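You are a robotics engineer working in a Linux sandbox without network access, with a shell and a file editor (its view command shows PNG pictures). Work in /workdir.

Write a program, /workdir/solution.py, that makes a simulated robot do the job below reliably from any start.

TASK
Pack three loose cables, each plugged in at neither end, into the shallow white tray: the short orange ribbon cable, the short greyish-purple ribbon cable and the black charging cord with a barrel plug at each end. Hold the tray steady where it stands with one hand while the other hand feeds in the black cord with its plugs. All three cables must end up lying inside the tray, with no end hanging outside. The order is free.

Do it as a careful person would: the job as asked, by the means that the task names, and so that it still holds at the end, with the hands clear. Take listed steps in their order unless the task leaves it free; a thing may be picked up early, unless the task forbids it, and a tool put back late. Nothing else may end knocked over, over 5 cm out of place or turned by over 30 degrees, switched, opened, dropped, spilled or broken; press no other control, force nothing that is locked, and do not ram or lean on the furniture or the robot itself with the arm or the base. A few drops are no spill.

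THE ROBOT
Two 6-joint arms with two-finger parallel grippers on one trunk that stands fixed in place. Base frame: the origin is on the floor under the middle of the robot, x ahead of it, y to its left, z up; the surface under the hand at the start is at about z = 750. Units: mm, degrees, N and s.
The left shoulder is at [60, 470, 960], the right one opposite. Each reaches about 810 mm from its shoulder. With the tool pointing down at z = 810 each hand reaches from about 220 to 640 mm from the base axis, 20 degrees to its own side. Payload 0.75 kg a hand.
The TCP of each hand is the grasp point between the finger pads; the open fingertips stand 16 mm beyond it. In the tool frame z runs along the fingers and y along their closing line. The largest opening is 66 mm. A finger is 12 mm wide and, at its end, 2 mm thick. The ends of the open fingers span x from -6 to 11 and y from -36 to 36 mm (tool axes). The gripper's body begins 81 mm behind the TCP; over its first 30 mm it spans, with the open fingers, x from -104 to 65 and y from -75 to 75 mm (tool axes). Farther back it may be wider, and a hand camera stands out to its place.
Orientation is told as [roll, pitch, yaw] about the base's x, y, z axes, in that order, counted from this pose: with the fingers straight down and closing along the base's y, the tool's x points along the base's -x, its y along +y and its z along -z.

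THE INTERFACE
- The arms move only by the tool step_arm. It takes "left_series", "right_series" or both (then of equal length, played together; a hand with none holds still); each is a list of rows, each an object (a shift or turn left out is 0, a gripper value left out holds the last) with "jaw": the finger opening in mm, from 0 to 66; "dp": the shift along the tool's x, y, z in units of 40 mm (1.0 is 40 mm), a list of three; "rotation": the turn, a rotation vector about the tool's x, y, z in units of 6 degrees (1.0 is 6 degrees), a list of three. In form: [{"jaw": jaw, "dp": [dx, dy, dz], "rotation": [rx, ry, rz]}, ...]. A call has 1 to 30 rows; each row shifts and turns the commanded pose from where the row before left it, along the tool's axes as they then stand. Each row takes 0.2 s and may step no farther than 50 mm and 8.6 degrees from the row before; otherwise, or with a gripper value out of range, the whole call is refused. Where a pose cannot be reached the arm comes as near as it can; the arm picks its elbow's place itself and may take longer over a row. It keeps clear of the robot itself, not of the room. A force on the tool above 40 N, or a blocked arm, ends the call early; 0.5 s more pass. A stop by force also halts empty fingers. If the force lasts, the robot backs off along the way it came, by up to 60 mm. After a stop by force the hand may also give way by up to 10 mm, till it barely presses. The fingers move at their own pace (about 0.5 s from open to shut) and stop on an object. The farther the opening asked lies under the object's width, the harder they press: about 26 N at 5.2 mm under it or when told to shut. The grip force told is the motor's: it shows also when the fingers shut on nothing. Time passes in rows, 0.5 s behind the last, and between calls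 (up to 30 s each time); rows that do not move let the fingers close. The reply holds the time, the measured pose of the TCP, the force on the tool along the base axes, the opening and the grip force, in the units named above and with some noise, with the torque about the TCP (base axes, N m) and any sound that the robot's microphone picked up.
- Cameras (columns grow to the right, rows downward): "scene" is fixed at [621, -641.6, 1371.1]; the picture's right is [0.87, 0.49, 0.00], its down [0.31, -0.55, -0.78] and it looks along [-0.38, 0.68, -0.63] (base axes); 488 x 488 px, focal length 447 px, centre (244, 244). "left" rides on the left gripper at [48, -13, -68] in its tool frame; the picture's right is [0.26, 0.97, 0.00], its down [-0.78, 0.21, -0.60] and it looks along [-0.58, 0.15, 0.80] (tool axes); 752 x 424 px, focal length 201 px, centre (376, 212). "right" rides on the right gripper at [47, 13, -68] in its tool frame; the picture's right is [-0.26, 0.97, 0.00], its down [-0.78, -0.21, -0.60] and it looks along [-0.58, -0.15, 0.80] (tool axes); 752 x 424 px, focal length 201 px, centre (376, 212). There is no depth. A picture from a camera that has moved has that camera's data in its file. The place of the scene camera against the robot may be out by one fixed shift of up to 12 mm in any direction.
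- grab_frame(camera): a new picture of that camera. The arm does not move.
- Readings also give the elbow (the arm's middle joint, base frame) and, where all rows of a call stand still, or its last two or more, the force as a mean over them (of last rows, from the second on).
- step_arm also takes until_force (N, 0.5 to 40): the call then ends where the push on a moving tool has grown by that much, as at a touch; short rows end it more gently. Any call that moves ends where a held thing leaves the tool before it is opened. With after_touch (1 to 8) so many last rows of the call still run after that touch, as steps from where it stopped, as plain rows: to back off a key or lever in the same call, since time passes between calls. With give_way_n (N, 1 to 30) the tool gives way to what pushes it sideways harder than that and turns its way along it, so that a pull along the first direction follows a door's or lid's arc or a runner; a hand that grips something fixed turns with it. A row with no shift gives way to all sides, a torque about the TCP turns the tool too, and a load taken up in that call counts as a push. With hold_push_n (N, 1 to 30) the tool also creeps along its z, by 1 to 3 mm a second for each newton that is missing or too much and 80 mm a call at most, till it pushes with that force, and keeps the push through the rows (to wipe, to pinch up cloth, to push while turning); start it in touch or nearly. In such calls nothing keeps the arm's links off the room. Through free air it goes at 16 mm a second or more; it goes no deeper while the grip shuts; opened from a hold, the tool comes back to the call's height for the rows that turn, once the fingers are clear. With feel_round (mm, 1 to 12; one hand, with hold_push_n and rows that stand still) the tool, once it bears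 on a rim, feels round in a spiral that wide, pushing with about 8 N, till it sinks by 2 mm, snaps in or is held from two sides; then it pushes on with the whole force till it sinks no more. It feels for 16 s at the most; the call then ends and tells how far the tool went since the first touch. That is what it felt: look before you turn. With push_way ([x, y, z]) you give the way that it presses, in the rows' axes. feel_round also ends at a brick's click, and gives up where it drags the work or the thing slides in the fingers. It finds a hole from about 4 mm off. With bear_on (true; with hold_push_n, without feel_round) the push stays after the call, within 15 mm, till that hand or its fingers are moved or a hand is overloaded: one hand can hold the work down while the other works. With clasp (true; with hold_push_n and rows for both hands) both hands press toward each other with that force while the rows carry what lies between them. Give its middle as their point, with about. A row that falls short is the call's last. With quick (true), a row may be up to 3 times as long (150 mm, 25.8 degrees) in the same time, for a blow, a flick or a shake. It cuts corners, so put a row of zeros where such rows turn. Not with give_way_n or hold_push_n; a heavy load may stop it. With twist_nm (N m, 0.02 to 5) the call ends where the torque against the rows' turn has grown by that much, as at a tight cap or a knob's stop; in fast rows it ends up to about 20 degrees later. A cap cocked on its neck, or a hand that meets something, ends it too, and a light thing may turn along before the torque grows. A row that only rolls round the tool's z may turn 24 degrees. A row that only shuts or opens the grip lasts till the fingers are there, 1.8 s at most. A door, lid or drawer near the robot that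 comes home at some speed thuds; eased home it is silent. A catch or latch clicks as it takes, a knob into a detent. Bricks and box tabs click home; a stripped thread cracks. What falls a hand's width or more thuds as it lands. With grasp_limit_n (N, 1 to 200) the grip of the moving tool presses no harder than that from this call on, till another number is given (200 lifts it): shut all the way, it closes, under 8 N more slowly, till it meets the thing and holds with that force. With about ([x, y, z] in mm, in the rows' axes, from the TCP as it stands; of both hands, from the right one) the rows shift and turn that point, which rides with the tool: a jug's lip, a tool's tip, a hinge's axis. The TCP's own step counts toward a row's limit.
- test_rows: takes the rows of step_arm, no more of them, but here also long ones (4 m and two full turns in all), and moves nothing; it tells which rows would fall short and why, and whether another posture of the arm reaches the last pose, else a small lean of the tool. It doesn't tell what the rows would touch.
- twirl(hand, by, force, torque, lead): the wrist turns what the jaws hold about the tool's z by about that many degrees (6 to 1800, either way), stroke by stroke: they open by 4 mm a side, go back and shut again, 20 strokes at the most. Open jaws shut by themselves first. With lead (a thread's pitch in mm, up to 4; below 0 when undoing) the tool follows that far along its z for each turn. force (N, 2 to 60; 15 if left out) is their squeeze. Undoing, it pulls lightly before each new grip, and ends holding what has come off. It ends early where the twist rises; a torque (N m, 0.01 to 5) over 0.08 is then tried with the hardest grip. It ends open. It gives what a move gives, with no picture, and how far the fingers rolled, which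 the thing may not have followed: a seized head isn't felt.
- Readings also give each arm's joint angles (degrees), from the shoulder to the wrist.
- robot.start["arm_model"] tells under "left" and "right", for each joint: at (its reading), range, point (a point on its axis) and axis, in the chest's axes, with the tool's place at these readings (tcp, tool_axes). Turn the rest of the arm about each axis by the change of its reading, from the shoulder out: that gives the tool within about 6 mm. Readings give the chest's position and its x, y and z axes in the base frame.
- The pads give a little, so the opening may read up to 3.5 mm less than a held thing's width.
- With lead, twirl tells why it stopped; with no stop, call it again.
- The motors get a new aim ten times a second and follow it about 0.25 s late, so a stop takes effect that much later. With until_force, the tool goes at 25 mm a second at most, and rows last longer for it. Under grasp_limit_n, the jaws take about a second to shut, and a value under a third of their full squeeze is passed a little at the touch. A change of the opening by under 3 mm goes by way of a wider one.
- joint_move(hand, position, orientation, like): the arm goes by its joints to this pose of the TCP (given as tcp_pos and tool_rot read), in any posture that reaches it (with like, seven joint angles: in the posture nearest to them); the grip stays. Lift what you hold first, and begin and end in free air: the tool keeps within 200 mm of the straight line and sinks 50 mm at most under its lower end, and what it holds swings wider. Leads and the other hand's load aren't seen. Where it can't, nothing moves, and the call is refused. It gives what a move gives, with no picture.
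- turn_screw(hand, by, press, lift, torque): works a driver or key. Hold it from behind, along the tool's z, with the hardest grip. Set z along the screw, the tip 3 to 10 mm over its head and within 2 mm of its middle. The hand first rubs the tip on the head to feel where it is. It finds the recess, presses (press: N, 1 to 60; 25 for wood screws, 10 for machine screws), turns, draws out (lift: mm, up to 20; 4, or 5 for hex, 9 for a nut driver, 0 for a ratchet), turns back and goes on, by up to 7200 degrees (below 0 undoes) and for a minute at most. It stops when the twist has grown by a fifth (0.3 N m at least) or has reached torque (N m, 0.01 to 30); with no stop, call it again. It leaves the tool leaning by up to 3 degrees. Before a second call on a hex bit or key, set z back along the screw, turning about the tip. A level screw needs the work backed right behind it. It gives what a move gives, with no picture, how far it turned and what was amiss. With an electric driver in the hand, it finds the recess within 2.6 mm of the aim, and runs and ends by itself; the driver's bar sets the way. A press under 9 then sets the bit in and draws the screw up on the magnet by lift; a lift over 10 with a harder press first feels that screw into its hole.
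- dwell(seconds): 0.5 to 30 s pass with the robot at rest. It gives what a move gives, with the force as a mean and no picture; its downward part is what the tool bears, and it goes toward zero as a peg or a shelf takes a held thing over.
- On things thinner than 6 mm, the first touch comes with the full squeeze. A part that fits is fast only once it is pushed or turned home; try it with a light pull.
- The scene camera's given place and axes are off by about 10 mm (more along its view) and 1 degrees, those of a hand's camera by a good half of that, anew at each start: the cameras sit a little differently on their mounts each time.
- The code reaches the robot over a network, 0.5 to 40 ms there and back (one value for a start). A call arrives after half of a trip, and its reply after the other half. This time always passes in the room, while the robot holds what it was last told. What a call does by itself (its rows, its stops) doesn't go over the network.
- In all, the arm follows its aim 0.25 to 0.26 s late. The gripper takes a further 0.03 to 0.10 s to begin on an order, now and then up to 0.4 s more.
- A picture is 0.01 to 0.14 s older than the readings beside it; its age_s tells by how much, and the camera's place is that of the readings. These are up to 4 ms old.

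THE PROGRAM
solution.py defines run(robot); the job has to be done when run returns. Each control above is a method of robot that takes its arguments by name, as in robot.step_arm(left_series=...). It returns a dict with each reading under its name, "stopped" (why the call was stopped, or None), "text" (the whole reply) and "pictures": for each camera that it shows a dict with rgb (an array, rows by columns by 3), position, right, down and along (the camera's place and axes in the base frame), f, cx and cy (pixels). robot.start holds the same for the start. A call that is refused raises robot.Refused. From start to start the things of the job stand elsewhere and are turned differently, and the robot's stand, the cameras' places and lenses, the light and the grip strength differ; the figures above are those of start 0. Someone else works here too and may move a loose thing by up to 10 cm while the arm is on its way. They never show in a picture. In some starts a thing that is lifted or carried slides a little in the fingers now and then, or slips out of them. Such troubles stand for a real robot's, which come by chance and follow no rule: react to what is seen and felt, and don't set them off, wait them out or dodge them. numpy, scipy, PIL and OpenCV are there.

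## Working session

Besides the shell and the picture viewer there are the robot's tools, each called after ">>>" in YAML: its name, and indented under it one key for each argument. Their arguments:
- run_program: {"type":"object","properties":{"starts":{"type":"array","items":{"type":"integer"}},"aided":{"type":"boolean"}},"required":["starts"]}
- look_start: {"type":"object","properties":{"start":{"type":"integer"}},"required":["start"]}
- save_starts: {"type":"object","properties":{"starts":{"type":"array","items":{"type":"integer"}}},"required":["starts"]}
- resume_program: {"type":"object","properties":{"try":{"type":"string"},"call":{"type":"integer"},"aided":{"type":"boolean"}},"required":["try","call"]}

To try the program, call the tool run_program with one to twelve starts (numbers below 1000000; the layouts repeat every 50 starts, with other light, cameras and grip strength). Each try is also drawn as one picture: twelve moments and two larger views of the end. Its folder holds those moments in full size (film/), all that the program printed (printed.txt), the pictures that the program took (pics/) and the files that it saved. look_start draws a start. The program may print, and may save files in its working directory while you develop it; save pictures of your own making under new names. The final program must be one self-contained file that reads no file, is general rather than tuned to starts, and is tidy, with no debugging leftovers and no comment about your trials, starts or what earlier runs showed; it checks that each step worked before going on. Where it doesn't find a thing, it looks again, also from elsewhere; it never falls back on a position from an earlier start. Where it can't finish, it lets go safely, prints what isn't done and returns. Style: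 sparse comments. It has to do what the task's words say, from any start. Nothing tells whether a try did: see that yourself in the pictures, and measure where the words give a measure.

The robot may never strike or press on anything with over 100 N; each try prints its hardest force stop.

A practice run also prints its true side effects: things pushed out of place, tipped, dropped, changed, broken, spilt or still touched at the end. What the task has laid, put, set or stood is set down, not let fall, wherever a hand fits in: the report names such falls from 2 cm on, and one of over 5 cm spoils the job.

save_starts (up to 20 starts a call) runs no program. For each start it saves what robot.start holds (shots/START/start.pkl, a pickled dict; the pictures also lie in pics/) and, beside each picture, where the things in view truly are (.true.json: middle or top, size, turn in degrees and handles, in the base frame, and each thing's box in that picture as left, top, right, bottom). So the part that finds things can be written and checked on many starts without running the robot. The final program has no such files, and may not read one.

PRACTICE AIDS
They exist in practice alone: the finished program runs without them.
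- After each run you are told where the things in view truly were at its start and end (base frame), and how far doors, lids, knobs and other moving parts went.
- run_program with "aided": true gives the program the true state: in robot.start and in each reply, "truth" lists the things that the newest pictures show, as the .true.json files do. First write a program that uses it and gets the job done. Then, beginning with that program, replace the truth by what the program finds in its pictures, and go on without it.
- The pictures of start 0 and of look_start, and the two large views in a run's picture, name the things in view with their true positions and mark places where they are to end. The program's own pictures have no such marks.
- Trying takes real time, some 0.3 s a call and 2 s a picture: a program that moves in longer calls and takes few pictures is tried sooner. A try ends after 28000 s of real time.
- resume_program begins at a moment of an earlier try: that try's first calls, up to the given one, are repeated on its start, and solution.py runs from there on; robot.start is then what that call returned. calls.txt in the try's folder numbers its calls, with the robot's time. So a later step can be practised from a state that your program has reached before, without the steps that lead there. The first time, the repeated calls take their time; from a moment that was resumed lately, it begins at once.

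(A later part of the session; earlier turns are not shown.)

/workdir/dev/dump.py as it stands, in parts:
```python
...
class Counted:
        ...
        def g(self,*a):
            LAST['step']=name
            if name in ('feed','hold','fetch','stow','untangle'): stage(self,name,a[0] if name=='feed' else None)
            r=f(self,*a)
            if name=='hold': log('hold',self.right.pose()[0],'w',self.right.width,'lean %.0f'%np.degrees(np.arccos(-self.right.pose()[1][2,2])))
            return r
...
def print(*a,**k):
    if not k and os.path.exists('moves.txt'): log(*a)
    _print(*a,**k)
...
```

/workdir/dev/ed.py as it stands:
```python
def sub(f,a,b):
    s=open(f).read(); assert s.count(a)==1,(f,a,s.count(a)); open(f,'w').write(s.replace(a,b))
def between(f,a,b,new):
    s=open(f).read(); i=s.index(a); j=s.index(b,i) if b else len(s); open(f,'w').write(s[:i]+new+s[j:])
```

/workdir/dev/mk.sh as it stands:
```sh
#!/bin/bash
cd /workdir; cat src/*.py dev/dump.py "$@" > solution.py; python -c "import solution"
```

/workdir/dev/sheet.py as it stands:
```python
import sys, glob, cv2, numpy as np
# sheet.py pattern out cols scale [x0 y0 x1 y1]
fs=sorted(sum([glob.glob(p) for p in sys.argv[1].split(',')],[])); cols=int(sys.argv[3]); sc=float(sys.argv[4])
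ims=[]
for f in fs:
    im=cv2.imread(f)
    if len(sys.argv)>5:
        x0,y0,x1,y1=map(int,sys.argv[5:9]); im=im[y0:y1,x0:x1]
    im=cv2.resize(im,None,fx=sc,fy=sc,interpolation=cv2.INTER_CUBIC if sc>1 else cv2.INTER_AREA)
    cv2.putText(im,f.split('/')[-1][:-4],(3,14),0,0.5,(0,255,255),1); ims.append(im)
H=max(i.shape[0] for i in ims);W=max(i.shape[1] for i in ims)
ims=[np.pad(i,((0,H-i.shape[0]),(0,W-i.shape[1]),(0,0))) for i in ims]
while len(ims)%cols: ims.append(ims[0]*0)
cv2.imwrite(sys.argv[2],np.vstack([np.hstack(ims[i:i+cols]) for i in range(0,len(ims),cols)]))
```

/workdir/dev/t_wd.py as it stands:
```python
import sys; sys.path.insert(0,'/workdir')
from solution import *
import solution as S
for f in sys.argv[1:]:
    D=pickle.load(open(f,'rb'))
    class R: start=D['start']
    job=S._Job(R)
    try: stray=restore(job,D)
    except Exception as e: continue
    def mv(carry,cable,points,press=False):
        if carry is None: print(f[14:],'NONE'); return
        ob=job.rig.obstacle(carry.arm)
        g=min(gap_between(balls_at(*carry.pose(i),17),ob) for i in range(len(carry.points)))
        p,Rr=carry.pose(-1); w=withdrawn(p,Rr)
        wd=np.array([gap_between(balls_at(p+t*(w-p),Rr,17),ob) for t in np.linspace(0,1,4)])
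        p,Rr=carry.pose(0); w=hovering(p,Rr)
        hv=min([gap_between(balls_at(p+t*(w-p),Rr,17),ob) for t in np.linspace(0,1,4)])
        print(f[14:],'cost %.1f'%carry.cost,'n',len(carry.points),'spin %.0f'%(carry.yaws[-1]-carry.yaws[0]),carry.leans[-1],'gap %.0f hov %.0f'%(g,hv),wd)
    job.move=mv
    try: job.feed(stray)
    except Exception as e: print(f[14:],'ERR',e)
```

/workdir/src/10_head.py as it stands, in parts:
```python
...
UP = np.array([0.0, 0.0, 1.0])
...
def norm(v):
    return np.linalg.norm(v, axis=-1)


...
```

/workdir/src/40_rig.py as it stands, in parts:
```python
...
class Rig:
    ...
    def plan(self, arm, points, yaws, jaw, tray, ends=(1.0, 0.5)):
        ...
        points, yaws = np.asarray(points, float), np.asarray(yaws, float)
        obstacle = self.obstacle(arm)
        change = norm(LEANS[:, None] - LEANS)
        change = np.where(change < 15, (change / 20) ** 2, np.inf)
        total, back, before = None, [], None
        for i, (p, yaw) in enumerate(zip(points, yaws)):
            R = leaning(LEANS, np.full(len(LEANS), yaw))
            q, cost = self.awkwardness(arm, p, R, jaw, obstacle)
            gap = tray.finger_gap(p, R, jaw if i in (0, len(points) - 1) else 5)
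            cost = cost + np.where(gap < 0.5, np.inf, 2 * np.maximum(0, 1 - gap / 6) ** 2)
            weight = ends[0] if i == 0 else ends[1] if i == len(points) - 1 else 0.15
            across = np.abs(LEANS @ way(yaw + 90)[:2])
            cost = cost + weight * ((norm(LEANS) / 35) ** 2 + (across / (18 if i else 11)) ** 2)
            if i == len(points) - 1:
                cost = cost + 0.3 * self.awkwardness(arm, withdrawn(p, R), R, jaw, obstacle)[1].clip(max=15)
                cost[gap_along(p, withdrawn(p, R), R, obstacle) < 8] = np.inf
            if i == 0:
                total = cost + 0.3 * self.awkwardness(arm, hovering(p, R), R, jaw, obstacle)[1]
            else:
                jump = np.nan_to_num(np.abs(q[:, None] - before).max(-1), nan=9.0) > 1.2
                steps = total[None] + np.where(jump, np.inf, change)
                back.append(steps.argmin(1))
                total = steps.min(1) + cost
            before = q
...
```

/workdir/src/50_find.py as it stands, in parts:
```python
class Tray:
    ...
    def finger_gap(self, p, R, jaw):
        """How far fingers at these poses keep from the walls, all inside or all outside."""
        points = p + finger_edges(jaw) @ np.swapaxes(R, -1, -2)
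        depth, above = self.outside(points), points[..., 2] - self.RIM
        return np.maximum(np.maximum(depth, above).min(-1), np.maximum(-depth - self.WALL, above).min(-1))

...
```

```bash
cd /workdir; sed -i 's/cost\[gap_along(p, withdrawn(p, R), R, obstacle) < 8\]/cost[gap_along(p, withdrawn(p, R), R, obstacle) < 5]/' src/40_rig.py; sh dev/mk.sh; cat >> dev/t_wd.py <<'E'
E
sed -i 's/p,Rr=carry.pose(-1); w=withdrawn(p,Rr)/p,Rr=carry.pose(-1); w=job.rig.way_out(carry.arm,p,Rr); assert norm(w-withdrawn(p,Rr))<1e-6/' dev/t_wd.py; cd /tmp; python3 /workdir/dev/t_wd.py /workdir/runs/028*/stage_*_feed.pkl > /tmp/wd_new.txt; grep ^028 /tmp/wd_old.txt | diff - /tmp/wd_new.txt; cd /workdir; cat src/30_view.py src/50_find.py
```

```text
17c17
< 028_start55/stage_220_feed.pkl cost 43.1 n 36 spin -280 [35.  7.] gap 5 hov 75 [  5.2  -9.8 -20.8 -23.2]
---
> 028_start55/stage_220_feed.pkl cost 39.7 n 36 spin 325 [-7. 42.] gap 9 hov 28 [46.8 46.8 50.2 53.5]

class Grid:
    """A top-down raster; columns run along x and rows along y."""

    def __init__(self, low, high, step):
        self.low, self.step = np.array(low[:2], float), step
        self.size = tuple(int(n) for n in np.ceil((np.array(high[:2]) - self.low) / step))

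    def world(self, cells):
        return self.low + np.asarray(cells) * self.step

    def cells(self, points):
        return (np.asarray(points)[..., :2] - self.low) / self.step

    def points(self, z):
        rows, columns = np.mgrid[:self.size[1], :self.size[0]]
        return np.dstack([self.world(np.dstack([columns, rows])), np.full(rows.shape, z)])


class Ground:
    """Where the table is bare; elsewhere things may stand on it."""

    def __init__(self):
        self.grid = Grid((120, -700), (680, 900), 4.0)
        self.room = np.full(self.grid.size[::-1], 99.0)

    def note(self, wooden):
        labels = ndimage.label(wooden)[0]
        bare = labels == np.bincount(labels[wooden]).argmax()
        self.room = self.grid.step * (ndimage.distance_transform_edt(bare) - ndimage.distance_transform_edt(~bare)) + 6

    def room_at(self, points):
        """How far points lie within the bare part."""
        cells = self.grid.cells(points)
        return ndimage.map_coordinates(self.room, [cells[..., 1], cells[..., 0]], order=1, cval=-99)

    def intrusion(self, centres, radii):
        """How far balls dip into the space that things off the bare part may take."""
        relief = np.clip(1.6 * (-self.room_at(centres) - 12), 0, 80)
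        return np.where(relief > 0, TABLE + relief - centres[..., 2] + radii, 0).max(-1).clip(0)


class View:
    """A hand camera's picture, with its calibrated place and the pixels that the arms leave free."""

    def __init__(self, picture, arm, other):
        self.rgb = np.asarray(picture['rgb'], np.float32)
        f = picture['f']
        self.K = np.array([[f, 0, picture['cx'] - 0.5], [0, f, picture['cy'] - 0.5], [0, 0, 1]])
        self.arm, self.other = arm, other
        self.q, self.jaw, self.other_q, self.other_jaw = arm.q, arm.width, other.q, other.width
        self.on_tool = arm.camera_place(picture)
        self.place(arm.offset, arm.mount)
        self.mask_arms()

    def place(self, offset, mount):
        p, R = self.arm.forward(self.q + offset)[:2]
        self.tool = (p, R)
        self.eye = p + R @ (self.on_tool[0] + mount[:3])
        self.axes = R @ turn(mount[3:]) @ self.on_tool[1]

    def mask_arms(self):
        p, R = self.tool
        solids = [p + s @ R.T for s in hand_solids(self.jaw, 30)[-2:]]
        p, R, _, joints = self.other.forward(self.other_q + self.other.offset)
        solids += [p + s @ R.T for s in hand_solids(self.other_jaw)]
        cube = box(*[(-34, 34)] * 3)
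        solids += [np.vstack([joints[i] + cube, joints[j] + cube]) for i, j in ((1, 2), (2, 4))]
        solids.append(box((-100, 178), (-700, 700), (768, 835)))
        hidden = np.zeros(self.rgb.shape[:2], np.uint8)
        for solid in solids:
            c = (solid - self.eye) @ self.axes
            front, back = c[c[:, 2] > 4], c[c[:, 2] <= 4]
            if len(front) == 0:
                continue
            cuts = [a + (b - a) * (a[2] - 4) / (a[2] - b[2]) for a in front for b in back]
            c = np.vstack([front] + cuts) @ self.K.T
            cv2.fillConvexPoly(hidden, cv2.convexHull((c[:, :2] / c[:, 2:]).astype(np.int32)), 1)
        self.free = cv2.dilate(hidden, disc(4)) == 0
        self.on_tray = self.by_tray = np.zeros_like(self.free)

    def outline(self, tray):
        """Marks the pixels that show the tray, and those that show it or the shadow at its foot."""
        self.on_tray = self.silhouette(np.vstack([tray.sides(-2, z) for z in (TABLE + 1, tray.RIM)]))
        self.by_tray = self.on_tray | self.silhouette(tray.sides(7, TABLE))

    def silhouette(self, points):
        pixels, inside = self.project(points), np.zeros(self.free.shape, np.uint8)
        if (pixels != -99).all():
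            cv2.fillConvexPoly(inside, cv2.convexHull(pixels.astype(np.int32)), 1)
        return (inside > 0) & self.free

    def project(self, points):
        c = (points - self.eye) @ self.axes @ self.K.T
        return np.where(c[..., 2:] > 10, c[..., :2] / np.maximum(c[..., 2:], 10), -99.0)

    def hit(self, pixels, z):
        rays = np.c_[pixels, np.ones(len(pixels))] @ np.linalg.inv(self.K).T @ self.axes.T
        return self.eye + rays * (z - self.eye[2]) / rays[:, 2:]

    def nearness(self):
        """For each pixel, one over the table's distance along the camera's axis."""
        rows, columns = np.indices(self.rgb.shape[:2], np.float32)
        a, b, c = self.axes[2] @ np.linalg.inv(self.K) / (TABLE - self.eye[2])
        return (a * columns + b * rows + c).astype(np.float32)

    def sample(self, image, points):
        """The image's values at these points, NaN where they aren't seen."""
        uv = self.project(points)
        return ndimage.map_coordinates(image, [uv[..., 1], uv[..., 0]], order=1, cval=np.nan)

    def flatten(self, image, grid, z, outside=np.nan):
        plane = np.c_[np.eye(3)[:, :2] * grid.step, at_height(grid.low, z) - self.eye]
        H = self.K @ self.axes.T @ plane
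        flat = cv2.warpPerspective(image, H, grid.size, flags=cv2.INTER_LINEAR | cv2.WARP_INVERSE_MAP,
                                   borderValue=(outside,) * 3)
        depth = H[2, 0] * np.arange(grid.size[0]) + H[2, 1] * np.arange(grid.size[1])[:, None] + H[2, 2]
        flat[depth < 10] = outside
        return flat

    def masked(self, image):
        return np.where(self.free, image, np.nan).astype(np.float32)


def disc(radius):
    return cv2.getStructuringElement(cv2.MORPH_ELLIPSE, (2 * radius + 1, 2 * radius + 1))


def blur(image, mask, sigma):
    mask = mask.astype(np.float32)
    return (cv2.GaussianBlur(np.nan_to_num(image) * mask, (0, 0), sigma)
            / (cv2.GaussianBlur(mask, (0, 0), sigma) + 1e-4))


def grain_features(view):
    """Upright SIFT features of the table top: places, pixels and descriptors."""
    grid = Grid((170, view.eye[1] - 380), (680, view.eye[1] + 380), 1.0)
    top = view.rgb.max(2)
    coloured = ((top - view.rgb.min(2) > 0.2 * top) & (top > 45)).astype(np.uint8)
    grey = np.where(cv2.erode(coloured, disc(2)) > 0, np.log(view.rgb.mean(2) + 5), np.nan)
    grey = view.flatten(view.masked(grey), grid, TABLE)
    seen = np.isfinite(grey) & (norm(grid.points(TABLE) - view.eye) < 460)
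    detail = blur(grey, seen, 1.2) - blur(grey, seen, 8)
    detail = detail / np.sqrt(blur(detail ** 2, seen, 14) + 0.004 ** 2) * seen
    image = np.clip(128 + 40 * detail, 0, 255).astype(np.uint8)
    sift = cv2.SIFT_create(nfeatures=2500, contrastThreshold=0.02)
    keys = {k.pt: k for k in sift.detect(image, cv2.erode(seen.astype(np.uint8), disc(5)))}
    if len(keys) < 20:
        return None
    for key in keys.values():
        key.angle = 0
    keys, descriptors = sift.compute(image, list(keys.values()))
    places = grid.world([k.pt for k in keys])
    pixels = view.project(np.c_[places, np.full(len(places), TABLE)])
    return places.astype(np.float32), pixels, unit(descriptors).astype(np.float32)


def match_features(a, b):
    if a is None or b is None:
        return None
    likeness = a[2] @ b[2].T
    for k in (0, 1):
        likeness[np.abs(a[0][:, None, k] - b[0][None, :, k]) > 80] = 0
    rows = np.arange(len(likeness))
    best = likeness.argmax(1)
    first = likeness[rows, best].copy()
    likeness[rows, best] = 0
    rows = rows[1 - first < 0.55 * (1 - likeness.max(1))]
    if len(rows) < 14:
        return None
    mapping, agree = cv2.findHomography(a[0][rows], b[0][best[rows]], cv2.RANSAC, 2.0)
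    if mapping is None or agree.sum() < 14:
        return None
    rows = rows[agree[:, 0] > 0]
    rows = rows[np.linspace(0, len(rows) - 1, min(len(rows), 60)).astype(int)]
    return a[1][rows], b[1][best[rows]]


def matches(views):
    for view in views:
        if not hasattr(view, 'features'):
            view.features = grain_features(view)
    pairs = [(a, b, match_features(a.features, b.features)) for i, a in enumerate(views) for b in views[:i]]
    return [pair for pair in pairs if pair[2] is not None]


def adjust(pairs, place, spread, rounds):
    """Finds the values for place under which matched features meet on the table; returns the misfit."""
    def misfit(x):
        place(x * spread)
        errors = []
        for a, b, (u, v) in pairs:
            p, q = a.hit(u, TABLE), b.hit(v, TABLE)
            errors.append((p - q)[:, :2] * (500 / (norm(p - a.eye) + norm(q - b.eye)))[:, None])
        return np.vstack(errors).ravel()

    x, units = np.zeros(len(spread)), np.eye(len(spread))
    for _ in range(rounds):
        r = misfit(x)
        J = np.array([(misfit(x + 1e-3 * e) - r) / 1e-3 for e in units]).T
        w = 0.1 / (1 + (r / max(0.7, 2 * np.median(np.abs(r)))) ** 2)
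        x = x - np.linalg.solve(J.T @ (J * w[:, None]) + units, J.T @ (r * w) + x)
    return np.median(norm(misfit(x).reshape(-1, 2)))


def calibrate(views, arms):
    """Fits joint offsets and camera mounts so that all views agree on the table; returns the misfit."""
    def place(x):
        for arm, (offset, mount) in zip(arms, x.reshape(2, 2, 6)):
            arm.offset, arm.mount = offset, mount
        for view in views:
            view.place(view.arm.offset, view.arm.mount)

    pairs = matches(views)
    if any(sum(arm in (a.arm, b.arm) for a, b, _ in pairs) < 12 for arm in arms):
        return np.inf
    spread = np.r_[np.radians([0.8, 0.4, 0.4, 3, 1.5, 2.5]), 5, 5, 5, np.radians([0.5] * 3)]
    error = adjust(pairs, place, np.tile(spread, 2), 8)
    for view in views:
        view.mask_arms()
    return error


def align(views):
    """Takes up the play of the joints, so that these views agree on the table."""
    def place(x):
        for view, play in zip(views, x.reshape(-1, 6)):
            view.place(view.arm.offset + play, view.arm.mount)

    pairs = matches(views)
    if pairs:
        adjust(pairs, place, np.tile(np.radians([0.1, 0.15, 0.15, 0.3, 0.3, 0.3]), len(views)), 4)


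class Tray:
    HALF = np.array([75.0, 55.0])
    WALL = 2.5
    ROUND = 8.0
    RIM = TABLE + 20

    def __init__(self, x, y, yaw):
        self.centre, self.yaw = np.array([x, y, TABLE]), yaw
        self.axes = way(yaw + np.array([0, 90]))

    def local(self, points):
        return (np.asarray(points)[..., :2] - self.centre[:2]) @ self.axes[:, :2].T

    def world(self, local, z=TABLE):
        return self.centre + np.asarray(local) @ self.axes + (z - TABLE) * UP

    def outside(self, points):
        """Signed distance from the outer outline."""
        d = np.abs(self.local(points)) - (self.HALF - self.ROUND)
        return norm(np.maximum(d, 0)) + np.minimum(d.max(-1), 0) - self.ROUND

    def finger_gap(self, p, R, jaw):
        """How far fingers at these poses keep from the walls, all inside or all outside."""
        points = p + finger_edges(jaw) @ np.swapaxes(R, -1, -2)
        depth, above = self.outside(points), points[..., 2] - self.RIM
        return np.maximum(np.maximum(depth, above).min(-1), np.maximum(-depth - self.WALL, above).min(-1))

    def sides(self, grow, z):
        """Points along the four straight sides, moved out by grow."""
        t = np.linspace(-0.85, 0.85, 24)[:, None]
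        return np.vstack([self.world(s * (self.HALF + grow) * n + t * self.HALF * n[::-1], z)
                          for n in np.eye(2) for s in (-1, 1)])


def sharpness(view, points):
    """How well a view resolves the table at these points."""
    rays = view.eye - points
    return np.minimum(1.0, (280 * rays[..., 2] / (rays ** 2).sum(-1)).clip(0) ** 3)


def fuse(views, images, grid, z, tray=None):
    """Weighted sum of the views' images on a level, the sum of the weights and that of their squares."""
    points = grid.points(z)
    coarse = cv2.resize(points, None, fx=0.2, fy=0.2, interpolation=cv2.INTER_AREA)
    walls = tray is not None and z < Tray.RIM
    depth = tray.outside(points) if walls else None
    total, weight, squares = np.zeros((3,) + points.shape[:2], np.float32)
    for view, image in zip(views, images):
        flat = view.flatten(image, grid, z)
        seen = np.isfinite(flat)
        if walls:
            at_rim = tray.outside(points + (view.eye - points) * (Tray.RIM - z) / (view.eye[2] - z))
            seen &= np.where(depth < -1, at_rim < -Tray.WALL - 0.5, at_rim > 0.5)
        w = cv2.resize(sharpness(view, coarse).astype(np.float32), grid.size) * seen
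        total += w * np.nan_to_num(flat)
        weight += w
        squares += w * w
    return total, weight, squares


def greyness(view):
    top = view.rgb.max(2)
    colour = (top - view.rgb.min(2)) / (top + 1)
    return np.clip((0.33 - colour) / 0.14, 0, 1) * np.clip((top - 35) / 30, 0, 1)


def find_tray(views, low=(170, -350), high=(640, 520)):
    """A grey rectangle of the tray's size amid colour, then its rim's exact place."""
    grid = Grid(low, high, 3.0)
    total, weight, _ = fuse(views, [v.masked(greyness(v)) for v in views], grid, TABLE + 10)
    grey = (total - 0.5 * weight) / (weight + 0.03)
    patch = Grid((-120, -120), (123, 123), 3.0).points(0)
    best = (0.6, None)
    for yaw in range(0, 180, 4):
        depth = Tray(0, 0, yaw).outside(patch)
        edge, ring = (depth < -3) & (depth > -30), (depth > 5) & (depth < 22)
        kernel = (0.7 * edge / edge.sum() + 0.3 * (depth < 0) / (depth < 0).sum() - ring / ring.sum())
        fit = cv2.filter2D(grey, -1, kernel.astype(np.float32), borderType=cv2.BORDER_CONSTANT)
        _, top, _, cell = cv2.minMaxLoc(fit)
        if top > best[0]:
            best = (top, Tray(*grid.world(cell), yaw))
    return None if best[1] is None else fit_rim(views, best[1])


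def fit_rim(views, tray):
    """Moves the tray's outline onto the bright line of its rim; None if that doesn't show."""
    views = sorted(views, key=lambda v: -sharpness(v, tray.centre))[:8]
    images = [v.masked(cv2.GaussianBlur(np.log(v.rgb.min(2) + 12), (0, 0), 0.6)) for v in views]
    for reach in (7, 4, 3):
        shifts = np.arange(-reach - 3, reach + 3.01, 0.25)
        points = np.array([tray.sides(s - Tray.WALL / 2, Tray.RIM) for s in shifts])
        weights = np.array([sharpness(v, points[0]) for v in views])[:, None]
        profiles = np.array([v.sample(image, points) for v, image in zip(views, images)])
        ridge = 2 * profiles[:, 12:-12] - profiles[:, :-24] - profiles[:, 24:]
        weights = weights * np.isfinite(ridge).all(1, keepdims=True)
        ridge = (np.nan_to_num(ridge).clip(-1, 1) * weights).sum(0) / (weights.sum(0) + 0.1)
        ridge = ridge.reshape(len(ridge), 16, 6).mean(2)
        moves, strength = shifts[12:-12][ridge.argmax(0)], ridge.max(0).clip(0, 0.4)
        middles = [tray.sides(g - Tray.WALL / 2, Tray.RIM).reshape(16, 6, 3).mean(1) for g in (0, 1)]
        rim = middles[0] + moves[:, None] * (middles[1] - middles[0])
        start = np.r_[tray.centre[:2], tray.yaw]
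        fit = least_squares(lambda x: np.r_[(Tray(*x).outside(rim) + Tray.WALL / 2) * strength / 0.4,
                                            0.02 * (x - start)], start, loss='cauchy', f_scale=0.7)
        tray = Tray(*fit.x)
    on_rim = (np.abs(tray.outside(rim) + Tray.WALL / 2) < 1.5) & (strength > 0.12)
    return tray if on_rim.sum() >= 8 and on_rim.reshape(2, 8).sum(1).min() >= 2 else None
```

```bash
cd /workdir; cat src/55_trace.py; cat dev/fin.py; cat > dev/errs.py <<'E'
import sys,re,glob,numpy as np
for f in sorted(sum([glob.glob(p+'/moves.txt') for p in sys.argv[1:]],[])):
    for l in open(f):
        m=re.search(r'err \[(.*?)\] F \[(.*?)\]',l)
        e,F=(np.array(g.split(),float) for g in m.groups())
        if np.linalg.norm(e)>13 or np.linalg.norm(F)>30: print(f.split('/')[1],l.strip()[:120])
E
python3 dev/errs.py runs/028* runs/027* | head -70
```

```text
def usual(image, where, otherwise):
    return np.median(image[where]) if where.any() else otherwise


def darkness(view):
    """Black lines, allowing for how they fade with distance, and black plugs; the tray's shadow is brown."""
    top = cv2.GaussianBlur(view.rgb.max(2), (0, 0), 0.6)
    close, wide = (cv2.morphologyEx(top, cv2.MORPH_CLOSE, disc(r)) for r in (4, 8))
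    around = np.minimum(close, cv2.medianBlur(top.astype(np.uint8), 13) + 4.0)
    line = (around - top) / np.maximum(around - 22, 45) / np.clip(165 * view.nearness(), 0.45, 0.78)
    dark = np.maximum((line - 0.35) / 0.55, (0.42 - (top + 4) / (wide + 4)) / 0.18).clip(0, 1)
    r, _, b = np.moveaxis(cv2.GaussianBlur(np.log(view.rgb + 4), (0, 0), 0.6), -1, 0)
    brown = (r - b) / usual(r - b, (r - b > 0.35) & view.free, 0.7)
    return dark * np.where(view.by_tray, np.clip((0.8 - brown) / 0.25, 0, 1), 1)


def orangeness(view):
    """Thin things that are redder than the wood or the tray."""
    r, g, b = np.moveaxis(cv2.GaussianBlur(np.log(view.rgb + 12), (0, 0), 1.0), -1, 0)
    red = r - g
    wood = usual(red, (r - b > 0.4) & view.free, 0.3)
    least = np.where(view.on_tray, usual(red, view.on_tray, 0) + 0.08, wood - 0.03)
    ground = np.maximum(cv2.morphologyEx(red, cv2.MORPH_OPEN, disc(9)), least)
    return np.clip((red - ground - 0.05) / 0.2, 0, 1) * np.clip((r - np.log(55)) / 0.4, 0, 1)


def purpleness(view):
    """Thin bluish-grey things, darker than their ground but not black; they stand out less on grey than on wood."""
    r, g, b = np.moveaxis(cv2.GaussianBlur(np.log(view.rgb + 12), (0, 0), 1.0), -1, 0)
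    ground = cv2.morphologyEx(b - r, cv2.MORPH_OPEN, disc(7))
    ground = np.where(view.on_tray, np.maximum(ground, usual(b - r, view.on_tray, 0) - 0.02), ground)
    warmth = (-ground).clip(0, 0.8)
    blue = (b - r - ground) / (0.11 + 0.55 * warmth)
    dim_red, dim_blue = (cv2.morphologyEx(c, cv2.MORPH_CLOSE, disc(7)) - c for c in (r, b))
    return (np.clip((blue - 0.2) / 0.8, 0, 1) * np.clip((0.35 - (g - r)) / 0.15, 0, 1)
            * np.clip(dim_red / 0.25, 0, 1) * np.clip((0.8 - 0.7 * warmth - dim_blue) / 0.15, 0, 1))


def woodiness(view):
    r, g, b = np.moveaxis(view.rgb, -1, 0)
    return ((r > g) & (r > 1.12 * b) & (r > 40)).astype(np.float32)


def matness(view):
    r, g, _ = np.moveaxis(view.rgb, -1, 0)
    return ((g > 1.5 * r) & (g > 50)).astype(np.float32)


def grounds(views, grid, tray):
    """Where the table shows wood, with the tray on it, and where it shows a mat."""
    masks = []
    for kind in (woodiness, matness):
        total, weight = fuse(views, [v.masked(kind(v)) for v in views], grid, TABLE, tray)[:2]
        masks.append(total > 0.6 * weight + 1e-6)
    return masks[0] | (tray.outside(grid.points(0)) < 5), masks[1]


def plain(mask, grid):
    """A ground without its edges, the thin things on it filled in."""
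    return cv2.erode(cv2.dilate(mask.astype(np.uint8), disc(int(15 / grid.step))), disc(int(21 / grid.step))) > 0


class Field:
    """How well all views agree on a kind of thing, at each place above plain ground."""
    UNSEEN = 0.15

    def __init__(self, views, kind, low, high, tray, step, upright):
        self.views, self.grid, self.rise, self.upright = views, Grid(low, high, step), 2 * step, upright
        for view in views:
            view.outline(tray)
        images = [v.masked(np.sqrt(kind(v))) for v in views]
        self.levels = np.arange(TABLE + 1.5, TABLE + (72 if upright else 81 / step), self.rise)
        total, self.weight, squares = np.moveaxis([fuse(views, images, self.grid, z, tray) for z in self.levels], 1, 0)
        value = ((total + 0.05 * self.UNSEEN ** 0.5) / (self.weight + 0.05)) ** 2
        witnesses = self.weight ** 2 / (squares + 1e-9)
        value = np.minimum(value, np.maximum(0.32 + 1.5 * (witnesses - (2.4 if upright else 1)), 0.1))
        wood, mat = grounds(views, self.grid, tray)
        heights, self.bare = self.levels[:, None, None], plain(wood, self.grid)
        over_plain = np.where(heights < TABLE + 7, self.bare | plain(mat, self.grid), plain(wood | mat, self.grid))
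        self.depth = tray.outside(self.grid.points(0))
        wall = (np.abs(self.depth + Tray.WALL / 2) < 2.5) & (heights < Tray.RIM)
        afloat = heights - TABLE - (60 if upright else 10 + 26 * np.clip(1.2 - self.depth / 75, 0, 1))
        value = value * np.clip(1 - afloat / 25, 0, 1)
        self.value = np.where(over_plain & ~wall, value, np.minimum(value, self.UNSEEN))
        # Off the bare table lie other cables, to which no trace may leap across a gap.
        self.value[~self.bare & (ndimage.maximum_filter(value, 3) < 0.1)] = -0.6

    def at(self, points):
        cells = self.grid.cells(points)
        levels = (points[..., 2] - self.levels[0]) / self.rise
        return ndimage.map_coordinates(self.value, [levels, cells[..., 1], cells[..., 0]], order=1)


STRIDE = 4.0


def extend(field, path, cable, level):
    """The best smooth continuation of a path along the field's ridge, by beam search."""
    swerves = np.array(list(product(np.linspace(-1, 1, 7), (-1, -0.5, 0, 0.5, 1) if field.upright else (-0.5, 0, 0.5))))
    prices = 0.25 * (swerves ** 2).sum(1)
    aside, aloft = np.radians(cable.bend * swerves).T
    turns = np.c_[np.cos(aloft) * np.cos(aside), np.cos(aloft) * np.sin(aside), np.sin(aloft)]
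    paths, scores = path[None], np.zeros(1)
    best = (0.0, path)
    while paths.shape[1] * STRIDE < 1.1 * cable.length and scores[0] > best[0] - 2.5:
        last = unit((paths[:, -1] - paths[:, -2]) * [1, 1, 0.9])
        side = way(heading(last) + 90)
        steps = turns @ np.stack([last, side, np.cross(last, side)], 1)
        ends = paths[:, -1:] + STRIDE * steps
        sunk = (TABLE - 1 - ends[..., 2]).clip(0)
        ends[..., 2] = ends[..., 2].clip(TABLE + 2, field.levels[-1])
        found = field.at(ends) - level - 0.0015 * (ends[..., 2] - TABLE)
        totals = scores[:, None] + found - prices - sunk - (0.08 if field.upright else 0.4) * steps[..., 2] ** 2
        rows, columns = np.unravel_index(np.argsort(-totals, None)[:700], totals.shape)
        ends, totals, found = ends[rows, columns], totals[rows, columns], found[rows, columns]
        if paths.shape[1] > 4:
            apart = paths[rows, :-3] - ends[:, None]
            sight = unit(sum(sharpness(v, ends[0]) * unit(v.eye - ends[0]) for v in field.views))
            nearest = norm(apart - 0.93 * (apart @ sight)[..., None] * sight).min(1)
            totals = totals - (np.maximum(found, 0) + 0.1) * np.clip((5.0 - nearest) / 1.5, 0, 1)
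        order = np.argsort(-totals)
        keys = np.c_[np.round(ends / [1.5, 1.5, 2.5]), np.round(heading(ends - paths[rows, -1]) / 20)][order]
        keep = order[np.sort(np.unique(keys, axis=0, return_index=True)[1])][:120]
        paths, scores = np.concatenate([paths[rows[keep]], ends[keep, None]], 1), totals[keep]
        if scores[0] > best[0]:
            best = (scores[0], paths[0])
    return best


def traces(field, cable, level=0.25, count=4, where=True):
    """Cables in the field as (score, points), the best first."""
    flat, levels = (field.value * where).max(0), (field.value * where).argmax(0)
    seeds = cv2.GaussianBlur(flat * field.weight.min(0).clip(0, 1), (0, 0), 1.0) * (flat > level + 0.1)
    places, rays = field.grid.points(0), way(np.arange(0, 180, 10))
    found = []
    for _ in range(count):
        row, column = np.unravel_index(seeds.argmax(), seeds.shape)
        if seeds[row, column] <= 0:
            break
        seed = at_height(places[row, column], field.levels[levels[row, column]])
        along = rays[field.at(seed + np.arange(-10, 11, 2)[:, None, None] * rays).sum(0).argmax()]
        path = extend(field, np.array([seed - STRIDE * along, seed]), cable, level)[1]
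        path = extend(field, path[::-1], cable, level)[1]
        sums = np.r_[0, np.cumsum(field.at(path) - level)]
        last = (sums - np.minimum.accumulate(sums)).argmax()
        first = sums[:last + 1].argmin()
        if last - first > 1:
            found.append((sums[last] - sums[first], path[first:last]))
        done = cKDTree(np.vstack([seed, path[first:last]])[:, :2])
        seeds = seeds * np.isinf(done.query(places[..., :2], distance_upper_bound=12)[0])
    return sorted(found, key=lambda f: -f[0])


def bridged(field, pieces, longest, level):
    """The first piece, joined to another across a gap where something covers the cable, if that makes sense."""
    first = pieces[0]
    best = ((field.at(first) - level).sum() + 3, first)
    apart = [p for p in pieces[1:] if len(p) > 8 and np.median(cKDTree(first).query(p)[0]) > 10]
    for a, b in ((first[::s], p[::t]) for p in apart for s in (1, -1) for t in (1, -1)):
        before, after = np.cumsum(field.at(a) - level), np.cumsum(field.at(b[::-1]) - level)[::-1]
        for i, j in product(range(max(3, len(a) - 18), len(a)), range(min(18, len(b) - 3))):
            gap = b[j] - a[i]
            bends = wrap(heading(np.array([a[i] - a[i - 3], b[j + 3] - b[j]])) - heading(gap))
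            score = before[i] + after[j] - 0.05 * norm(gap) - ((bends / 35) ** 2).sum()
            if score > best[0] and norm(gap) < 55 and (i + len(b) - j) * STRIDE + norm(gap) < longest:
                best = (score, resample(np.vstack([a[:i + 1], b[j:]]), STRIDE))
    return best[1]
import sys,glob,json,cv2,numpy as np
# args: run:start:x:y ... ; last N pictures cropped round the tray
rows=[]
for a in sys.argv[1:]:
    r,s,x,y=a.split(':')[:4]; fs=sorted(glob.glob('runs/%s_start%s/pics/*_left.json'%(r,s))+glob.glob('runs/%s_start%s/pics/*_right.json'%(r,s)))
    if len(a.split(':'))>4: fs=[f for f in fs if int(f.split('/')[-1].split('_')[0])<=int(a.split(':')[4])]
    row=[]
    for f in fs[-7:]:
        j=json.load(open(f)); im=cv2.imread(f[:-4]+'png'); A=np.array([j['right'],j['down'],j['along']])
        c=A@(np.array([float(x),float(y),765])-j['position']); u=c[:2]/c[2]*j['f']+[376,212]; rr=105*j['f']/c[2]
        M=np.array([[140/rr,0,140-u[0]*140/rr],[0,140/rr,140-u[1]*140/rr]])
        t=cv2.warpAffine(im,M,(280,280),flags=cv2.INTER_CUBIC); cv2.putText(t,s+' '+f.split('/')[-1][:3],(2,12),0,0.45,(0,255,255),1); row.append(t)
    rows.append(np.hstack(row))
cv2.imwrite('v/s.png',np.vstack(rows))
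027_start11 188 l 20 goal [374.7  67.3 873.9] err [-1.3  0.4  2.2] F [-15.8  25.7  -3.8] w 0.3
027_start11 446 l 21 goal [368.1  65.  873. ] err [0.1 0.6 2.7] F [-16.1  25.6  -3. ] w 0.0
027_start57 222 l 8 goal [381.6 -19.5 851.5] err [0.7 0.3 3.3] F [-22.   21.5   0.1] w 0.0
027_start57 268 l 26 goal [423.9 -42.9 823.9] err [ 1.2 -3.4  5.7] F [-22.8  20.4   3. ] w 0.5
027_start57 270 l 6 goal [405.2 -53.  845. ] err [ 1.  -0.9  6.1] F [ 21.7 -23.6  -3. ] w 0.5
027_start70 87 r 9 goal [379.8  -5.9 869.1] err [1.4 1.3 0.9] F [-14.2 -27.2  -3.1] w 0.0
027_start70 331 r 5 goal [468.3  76.9 782.6] err [ 2.4 -2.   2.1] F [ 21.1  19.8 -11.6] w 17.0
027_start70 439 r 2 goal [465.9  79.7 785.6] err [ 0.9  0.6 -0.7] F [ 21.7  19.1 -11.5] w 22.1
027_start70 539 r 5 goal [466.1  77.4 782.9] err [ 1.2 -0.2  4.3] F [ 21.8  20.8 -11.2] w 17.1
027_start76 113 r 3 goal [287.4  89.6 757.8] err [-0.1  6.  13.1] F [ -7.  -11.7  14.6] w 0.0
028_start50 329 r 5 goal [398.1  98.5 783. ] err [-1.7  1.4  2.2] F [ 20.   21.7 -10. ] w 17.1
028_start51 261 r 3 goal [272.9 153.8 760.3] err [ 2.4  4.9 14.5] F [ -9.2 -16.4  13.5] w 0.1
028_start54 410 l 19 goal [421.2  67.3 872.9] err [-0.4  2.3  2.9] F [-25.1  17.9  -3.7] w 0.0
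028_start55 234 l 5 goal [348.5 178.6 822. ] err [ -6.3   4.8 -14. ] F [ -5.1  -2.1 -21.7] w 17.6
028_start55 236 r 2 goal [387.5 106.2 763.1] err [11.1  6.6 18.5] F [-2.2 -7.   2.3] w 17.2
028_start55 240 l 7 goal [335.8 163.7 874.1] err [ 5.  -0.4 14.8] F [14.5 -8.9 -1.2] w 0.0
028_start55 341 l 9 goal [354.  184.5 764.1] err [ 6.6 14.9  2.2] F [ 1.2 18.1 18.6] w 3.0
```

```bash
cd /workdir; awk '$1>=303 && $1<=346' runs/028_start55/moves.txt | cut -c1-150; python3 dev/sheet.py 'runs/028_start55/m09.png,runs/028_start55/m1[01].png' v/s.png 3 1
```

```text
303 l 8 goal [278.6 328.7 856.6] err [-0.4  0.1 -0.2] F [-7.2  7.3  0.8] w 0.7  
305 l 24 goal [389.  237.5 805. ] err [-0.3  1.   0.2] F [-10.9   6.2   3.8] w 16.6  
307 l 5 goal [389.  237.5 771.9] err [-1.5  1.6 -0.5] F [-2.   0.7  5.1] w 16.6  
308 l 5 goal [389.  237.5 760.4] err [-0.8  0.5 -1.5] F [-0.8  1.5  5.1] w 16.6  
309 l 3 goal [389.  237.5 758.7] err [ 0.6 -0.3  0.1] F [ 3.2 -2.   5. ] w 16.6  
310 l 3 goal [389.  237.5 757. ] err [ 0.3 -0.4  0.2] F [-0.9  1.2  5.3] w 16.6  
311 l 2 goal [389.  237.5 757. ] err [-0.7  0.9 -1.1] F [-1.4  1.3  4.1] w 1.9 {'grasp_limit_n': 15} 
312 l 13 goal [338.6 179.7 765.1] err [ 1.7 -0.1  1.4] F [ 1.6 -2.2  6.4] w 1.9  
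313 l 2 goal [338.6 179.7 765.1] err [0.7 0.4 0.2] F [ 0.6 -2.6  4.8] w 17.0  
314 l 5 goal [338.6 180.3 781.3] err [-0.1  0.3 -1.4] F [ -2.   -0.3 -10.3] w 17.0  
315 l 5 goal [338.6 186.6 822. ] err [ 0.8 -0.4 -0.2] F [-1.  -1.6 -8.8] w 17.0  
316 l 4 goal [338.6 189.3 843.8] err [ 0.5 -0.6  0.3] F [ -1.2  -0.5 -10.1] w 17.0  
317 l 2 goal [338.6 189.3 843.8] err [ 0.7 -0.7  1.3] F [-1.1 -0.2 -8.5] w 0.1 {'grasp_limit_n': 15} 
318 l 18 goal [415.7 202.8 821. ] err [-0.4 -0.6 -0.8] F [-12.8   3.6   3.8] w 0.1  
321 l 36 goal [261.5 156.6 843.7] err [-0.1 -1.8  2.2] F [-0.2 -1.8  6.7] w 0.1  
324 l 40 goal [382.3 178.3 867.2] err [ 1.5 -0.7  1. ] F [ 3.  -2.8  5.3] w 0.1  
326 l 10 goal [329.7 163.3 873.7] err [-0.2 -1.4  1.2] F [ 10.  -13.9  -2.9] w 0.1  
328 l 20 goal [310.  252.3 824.7] err [-2.3 -0.5  0.9] F [10.4 -3.3 -7.8] w 0.1  
330 l 6 goal [345.6 209.2 822.1] err [-2.1 -1.  -0.5] F [-8.4  4.8  4.8] w 0.1  
332 l 12 goal [426.8 191.6 826.6] err [ 1.  -1.4  1. ] F [-17.7   4.1   1.9] w 0.1  
334 l 21 goal [378.5 216.6 805. ] err [-1.3 -1.1 -0.5] F [12.1 -5.2 -5.6] w 17.1  
336 l 4 goal [375.6 210.8 781.9] err [-2.2 -1.4  0. ] F [2.5 0.  4.7] w 17.1  
337 l 2 goal [375.6 210.8 781.9] err [-1.2 -0.3 -1.5] F [-10.7   6.7   3.3] w 17.1  
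338 l 5 goal [374.3 208.1 770.9] err [-0.1 -0.   0.8] F [ 3.6 -0.8  5.9] w 17.1  
339 l 3 goal [374.3 208.1 768.4] err [-2.6 -0.1 -0.9] F [-2.1  2.9  6.5] w 17.1  
340 l 2 goal [374.3 208.1 768.4] err [-1.9  0.4 -2. ] F [-1.8  0.8  6.6] w 3.4 {'grasp_limit_n': 15} 
341 l 9 goal [354.  184.5 764.1] err [ 6.6 14.9  2.2] F [ 1.2 18.1 18.6] w 3.0  
342 l 2 goal [354.  184.5 764.1] err [ 4.6 10.7 -0.1] F [-2.3 14.9 10.3] w 18.4  
343 l 5 goal [354.3 184.8 780.1] err [ 2.   9.7 -6.3] F [  0.9   9.1 -13.8] w 18.4  
344 l 5 goal [357.5 188.  822. ] err [ 1.3 -0.4  2.1] F [ -0.6   1.4 -10.1] w 16.9  
345 l 4 goal [358.9 189.4 843.9] err [-0.3 -0.8  2.2] F [-1.7  0.  -8.3] w 16.9  
346 l 2 goal [358.9 189.4 843.9] err [-0.1 -0.9  3.1] F [-0.3 -1.1 -7.5] w 0.2 {'grasp_limit_n': 15} 
```

View /workdir/v/s.png

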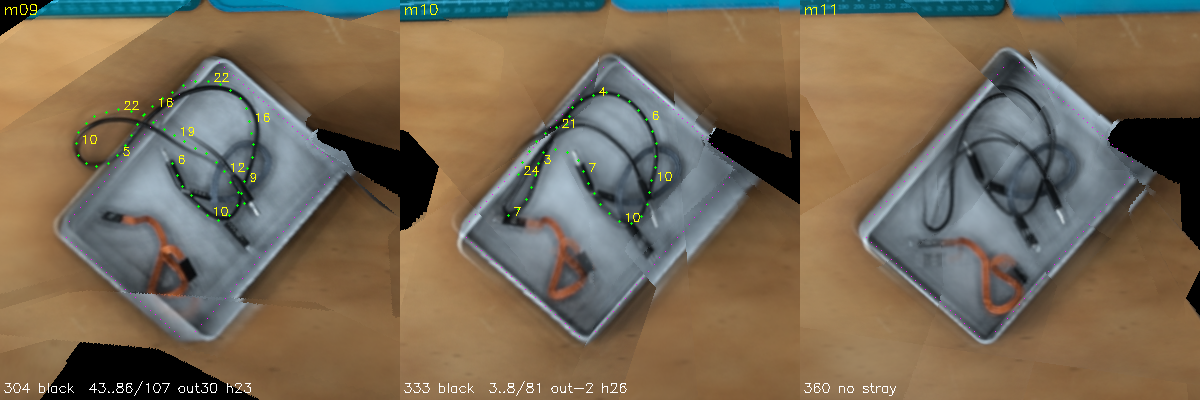

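```bash
cd /workdir; python3 - <<'E'
import sys; sys.path.insert(0,'dev')
from ed import *
sub('src/40_rig.py',"gap = tray.finger_gap(p, R, jaw if i in (0, len(points) - 1) else 5)",
"gap = tray.finger_gap(p - 2 * UP, R, 5)\n            if i in (0, len(points) - 1):\n                gap = np.minimum(gap, tray.finger_gap(p, R, jaw))")
E
sh dev/mk.sh; sed -i "s/,carry.leans\[-1\],'gap/,carry.leans[-1],'gap/" dev/t_wd.py; cd /tmp; python3 /workdir/dev/t_wd.py /workdir/runs/02[5-8]*/stage_*_feed.pkl > /tmp/wd_new.txt; diff /tmp/wd_old.txt /tmp/wd_new.txt | grep '^[<>]' | cut -c1-100
```

```text
< 025_start70/stage_524_feed.pkl cost 5.6 n 15 spin -170 [0. 7.] gap 24 hov 24 [30.8 29.9 33.3 40.5]
< 025_start70/stage_545_feed.pkl cost 6.7 n 15 spin -170 [0. 7.] gap 25 hov 26 [33.6 32.8 36.2 43.2]
< 025_start70/stage_600_feed.pkl cost 7.3 n 15 spin -170 [ 0. 14.] gap 18 hov 18 [31.8 46.7 57.8 64.
> 025_start70/stage_524_feed.pkl cost 16.6 n 15 spin -170 [-35.   7.] gap 8 hov 21 [34.4 38.6 27.9 2
> 025_start70/stage_545_feed.pkl cost 16.2 n 15 spin -170 [-35.   7.] gap 10 hov 20 [36.8 40.8 30.2 
> 025_start70/stage_600_feed.pkl cost 13.2 n 15 spin -170 [ 0. 14.] gap 9 hov 9 [31.8 46.7 57.8 64.5
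< 025_start70/stage_673_feed.pkl cost 13.5 n 15 spin -170 [ 0. 14.] gap 7 hov 8 [27.4 29.4 35.4 44.6
< 025_start70/stage_694_feed.pkl cost 20.9 n 15 spin 170 [7. 7.] gap 7 hov 15 [61.9 55.8 53.3 54.5]
< 025_start70/stage_749_feed.pkl cost 12.8 n 15 spin -170 [ 0. 14.] gap 9 hov 10 [29.7 31.6 37.3 46.
< 025_start70/stage_770_feed.pkl cost 13.0 n 15 spin -170 [ 0. 14.] gap 8 hov 9 [28.4 30.3 36.1 45.3
< 025_start70/stage_822_feed.pkl cost 12.8 n 15 spin -170 [ 0. 14.] gap 8 hov 10 [31.4 33.3 39.1 48.
> 025_start70/stage_673_feed.pkl cost 7.9 n 15 spin -170 [0. 7.] gap 24 hov 24 [31.7 30.8 34.2 41.3]
> 025_start70/stage_694_feed.pkl cost 16.0 n 15 spin -170 [7. 7.] gap 9 hov 9 [38.3 38.7 42.9 50.4]
> 025_start70/stage_749_feed.pkl cost 5.3 n 15 spin -170 [0. 7.] gap 25 hov 28 [34.8 33.9 37.1 43.9]
> 025_start70/stage_770_feed.pkl cost 14.5 n 15 spin -170 [-35.   7.] gap 8 hov 23 [36.3 41.  30.2 2
> 025_start70/stage_822_feed.pkl cost 6.7 n 15 spin -170 [0. 0.] gap 27 hov 31 [27.9 32.7 33.5 38.4]
< 026_start11/stage_258_feed.pkl cost 12.8 n 15 spin -170 [-7. 21.] gap 10 hov 10 [33.4 39.7 49.1 60
< 026_start11/stage_294_feed.pkl cost 15.2 n 15 spin -170 [-28.   7.] gap 7 hov 10 [79.6 89.4 92.2 9
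> 026_start11/stage_258_feed.pkl cost 15.6 n 15 spin -170 [-35.   7.] gap 11 hov 11 [72.4 79.3 85.2 
> 026_start11/stage_294_feed.pkl cost 16.0 n 15 spin -170 [-28.   7.] gap 7 hov 10 [79.6 89.4 92.2 9
< 026_start53/stage_321_feed.pkl cost 0.7 n 6 spin 0 [-7.  7.] gap 28 hov 58 [37.5 31.9 30.4 33.2]
> 026_start53/stage_321_feed.pkl cost 1.5 n 6 spin 0 [-7.  7.] gap 28 hov 37 [37.1 31.7 30.3 33.2]
< 026_start76/stage_306_feed.pkl cost 10.1 n 15 spin -170 [7. 7.] gap 8 hov 17 [41.3 40.8 44.1 50.9]
> 026_start76/stage_306_feed.pkl cost 10.4 n 15 spin -170 [7. 7.] gap 8 hov 17 [41.3 40.8 44.1 50.9]
< 027_start70/stage_472_feed.pkl cost 3.0 n 6 spin 0 [ 7. 21.] gap 21 hov 21 [37.8 35.  32.5 34.2]
> 027_start70/stage_472_feed.pkl cost 3.5 n 6 spin 0 [ 7. 21.] gap 21 hov 21 [37.8 35.  32.5 34.2]
< 028_start52/stage_439_feed.pkl cost 4.6 n 7 spin 0 [-7.  7.] gap 23 hov 63 [33.1 27.1 25.4 28.1]
> 028_start52/stage_439_feed.pkl cost 3.2 n 7 spin 0 [ 0. 21.] gap 24 hov 24 [24.1 33.2 34.1 39.1]
< 028_start54/stage_373_feed.pkl cost 4.1 n 7 spin 0 [-14.  14.] gap 27 hov 62 [26.6 31.2 39.4 50.4]
< 028_start55/stage_220_feed.pkl cost 43.1 n 36 spin -280 [35.  7.] gap 5 hov 75 [  5.2  -9.8 -20.8 
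> 028_start54/stage_373_feed.pkl NONE
> 028_start55/stage_220_feed.pkl cost 39.7 n 36 spin 325 [-7. 42.] gap 9 hov 28 [46.8 46.8 50.2 53.5
< 028_start55/stage_333_feed.pkl cost 4.2 n 7 spin 0 [7. 7.] gap 28 hov 60 [28.2 33.1 42.2 54.4]
> 028_start55/stage_333_feed.pkl NONE
```

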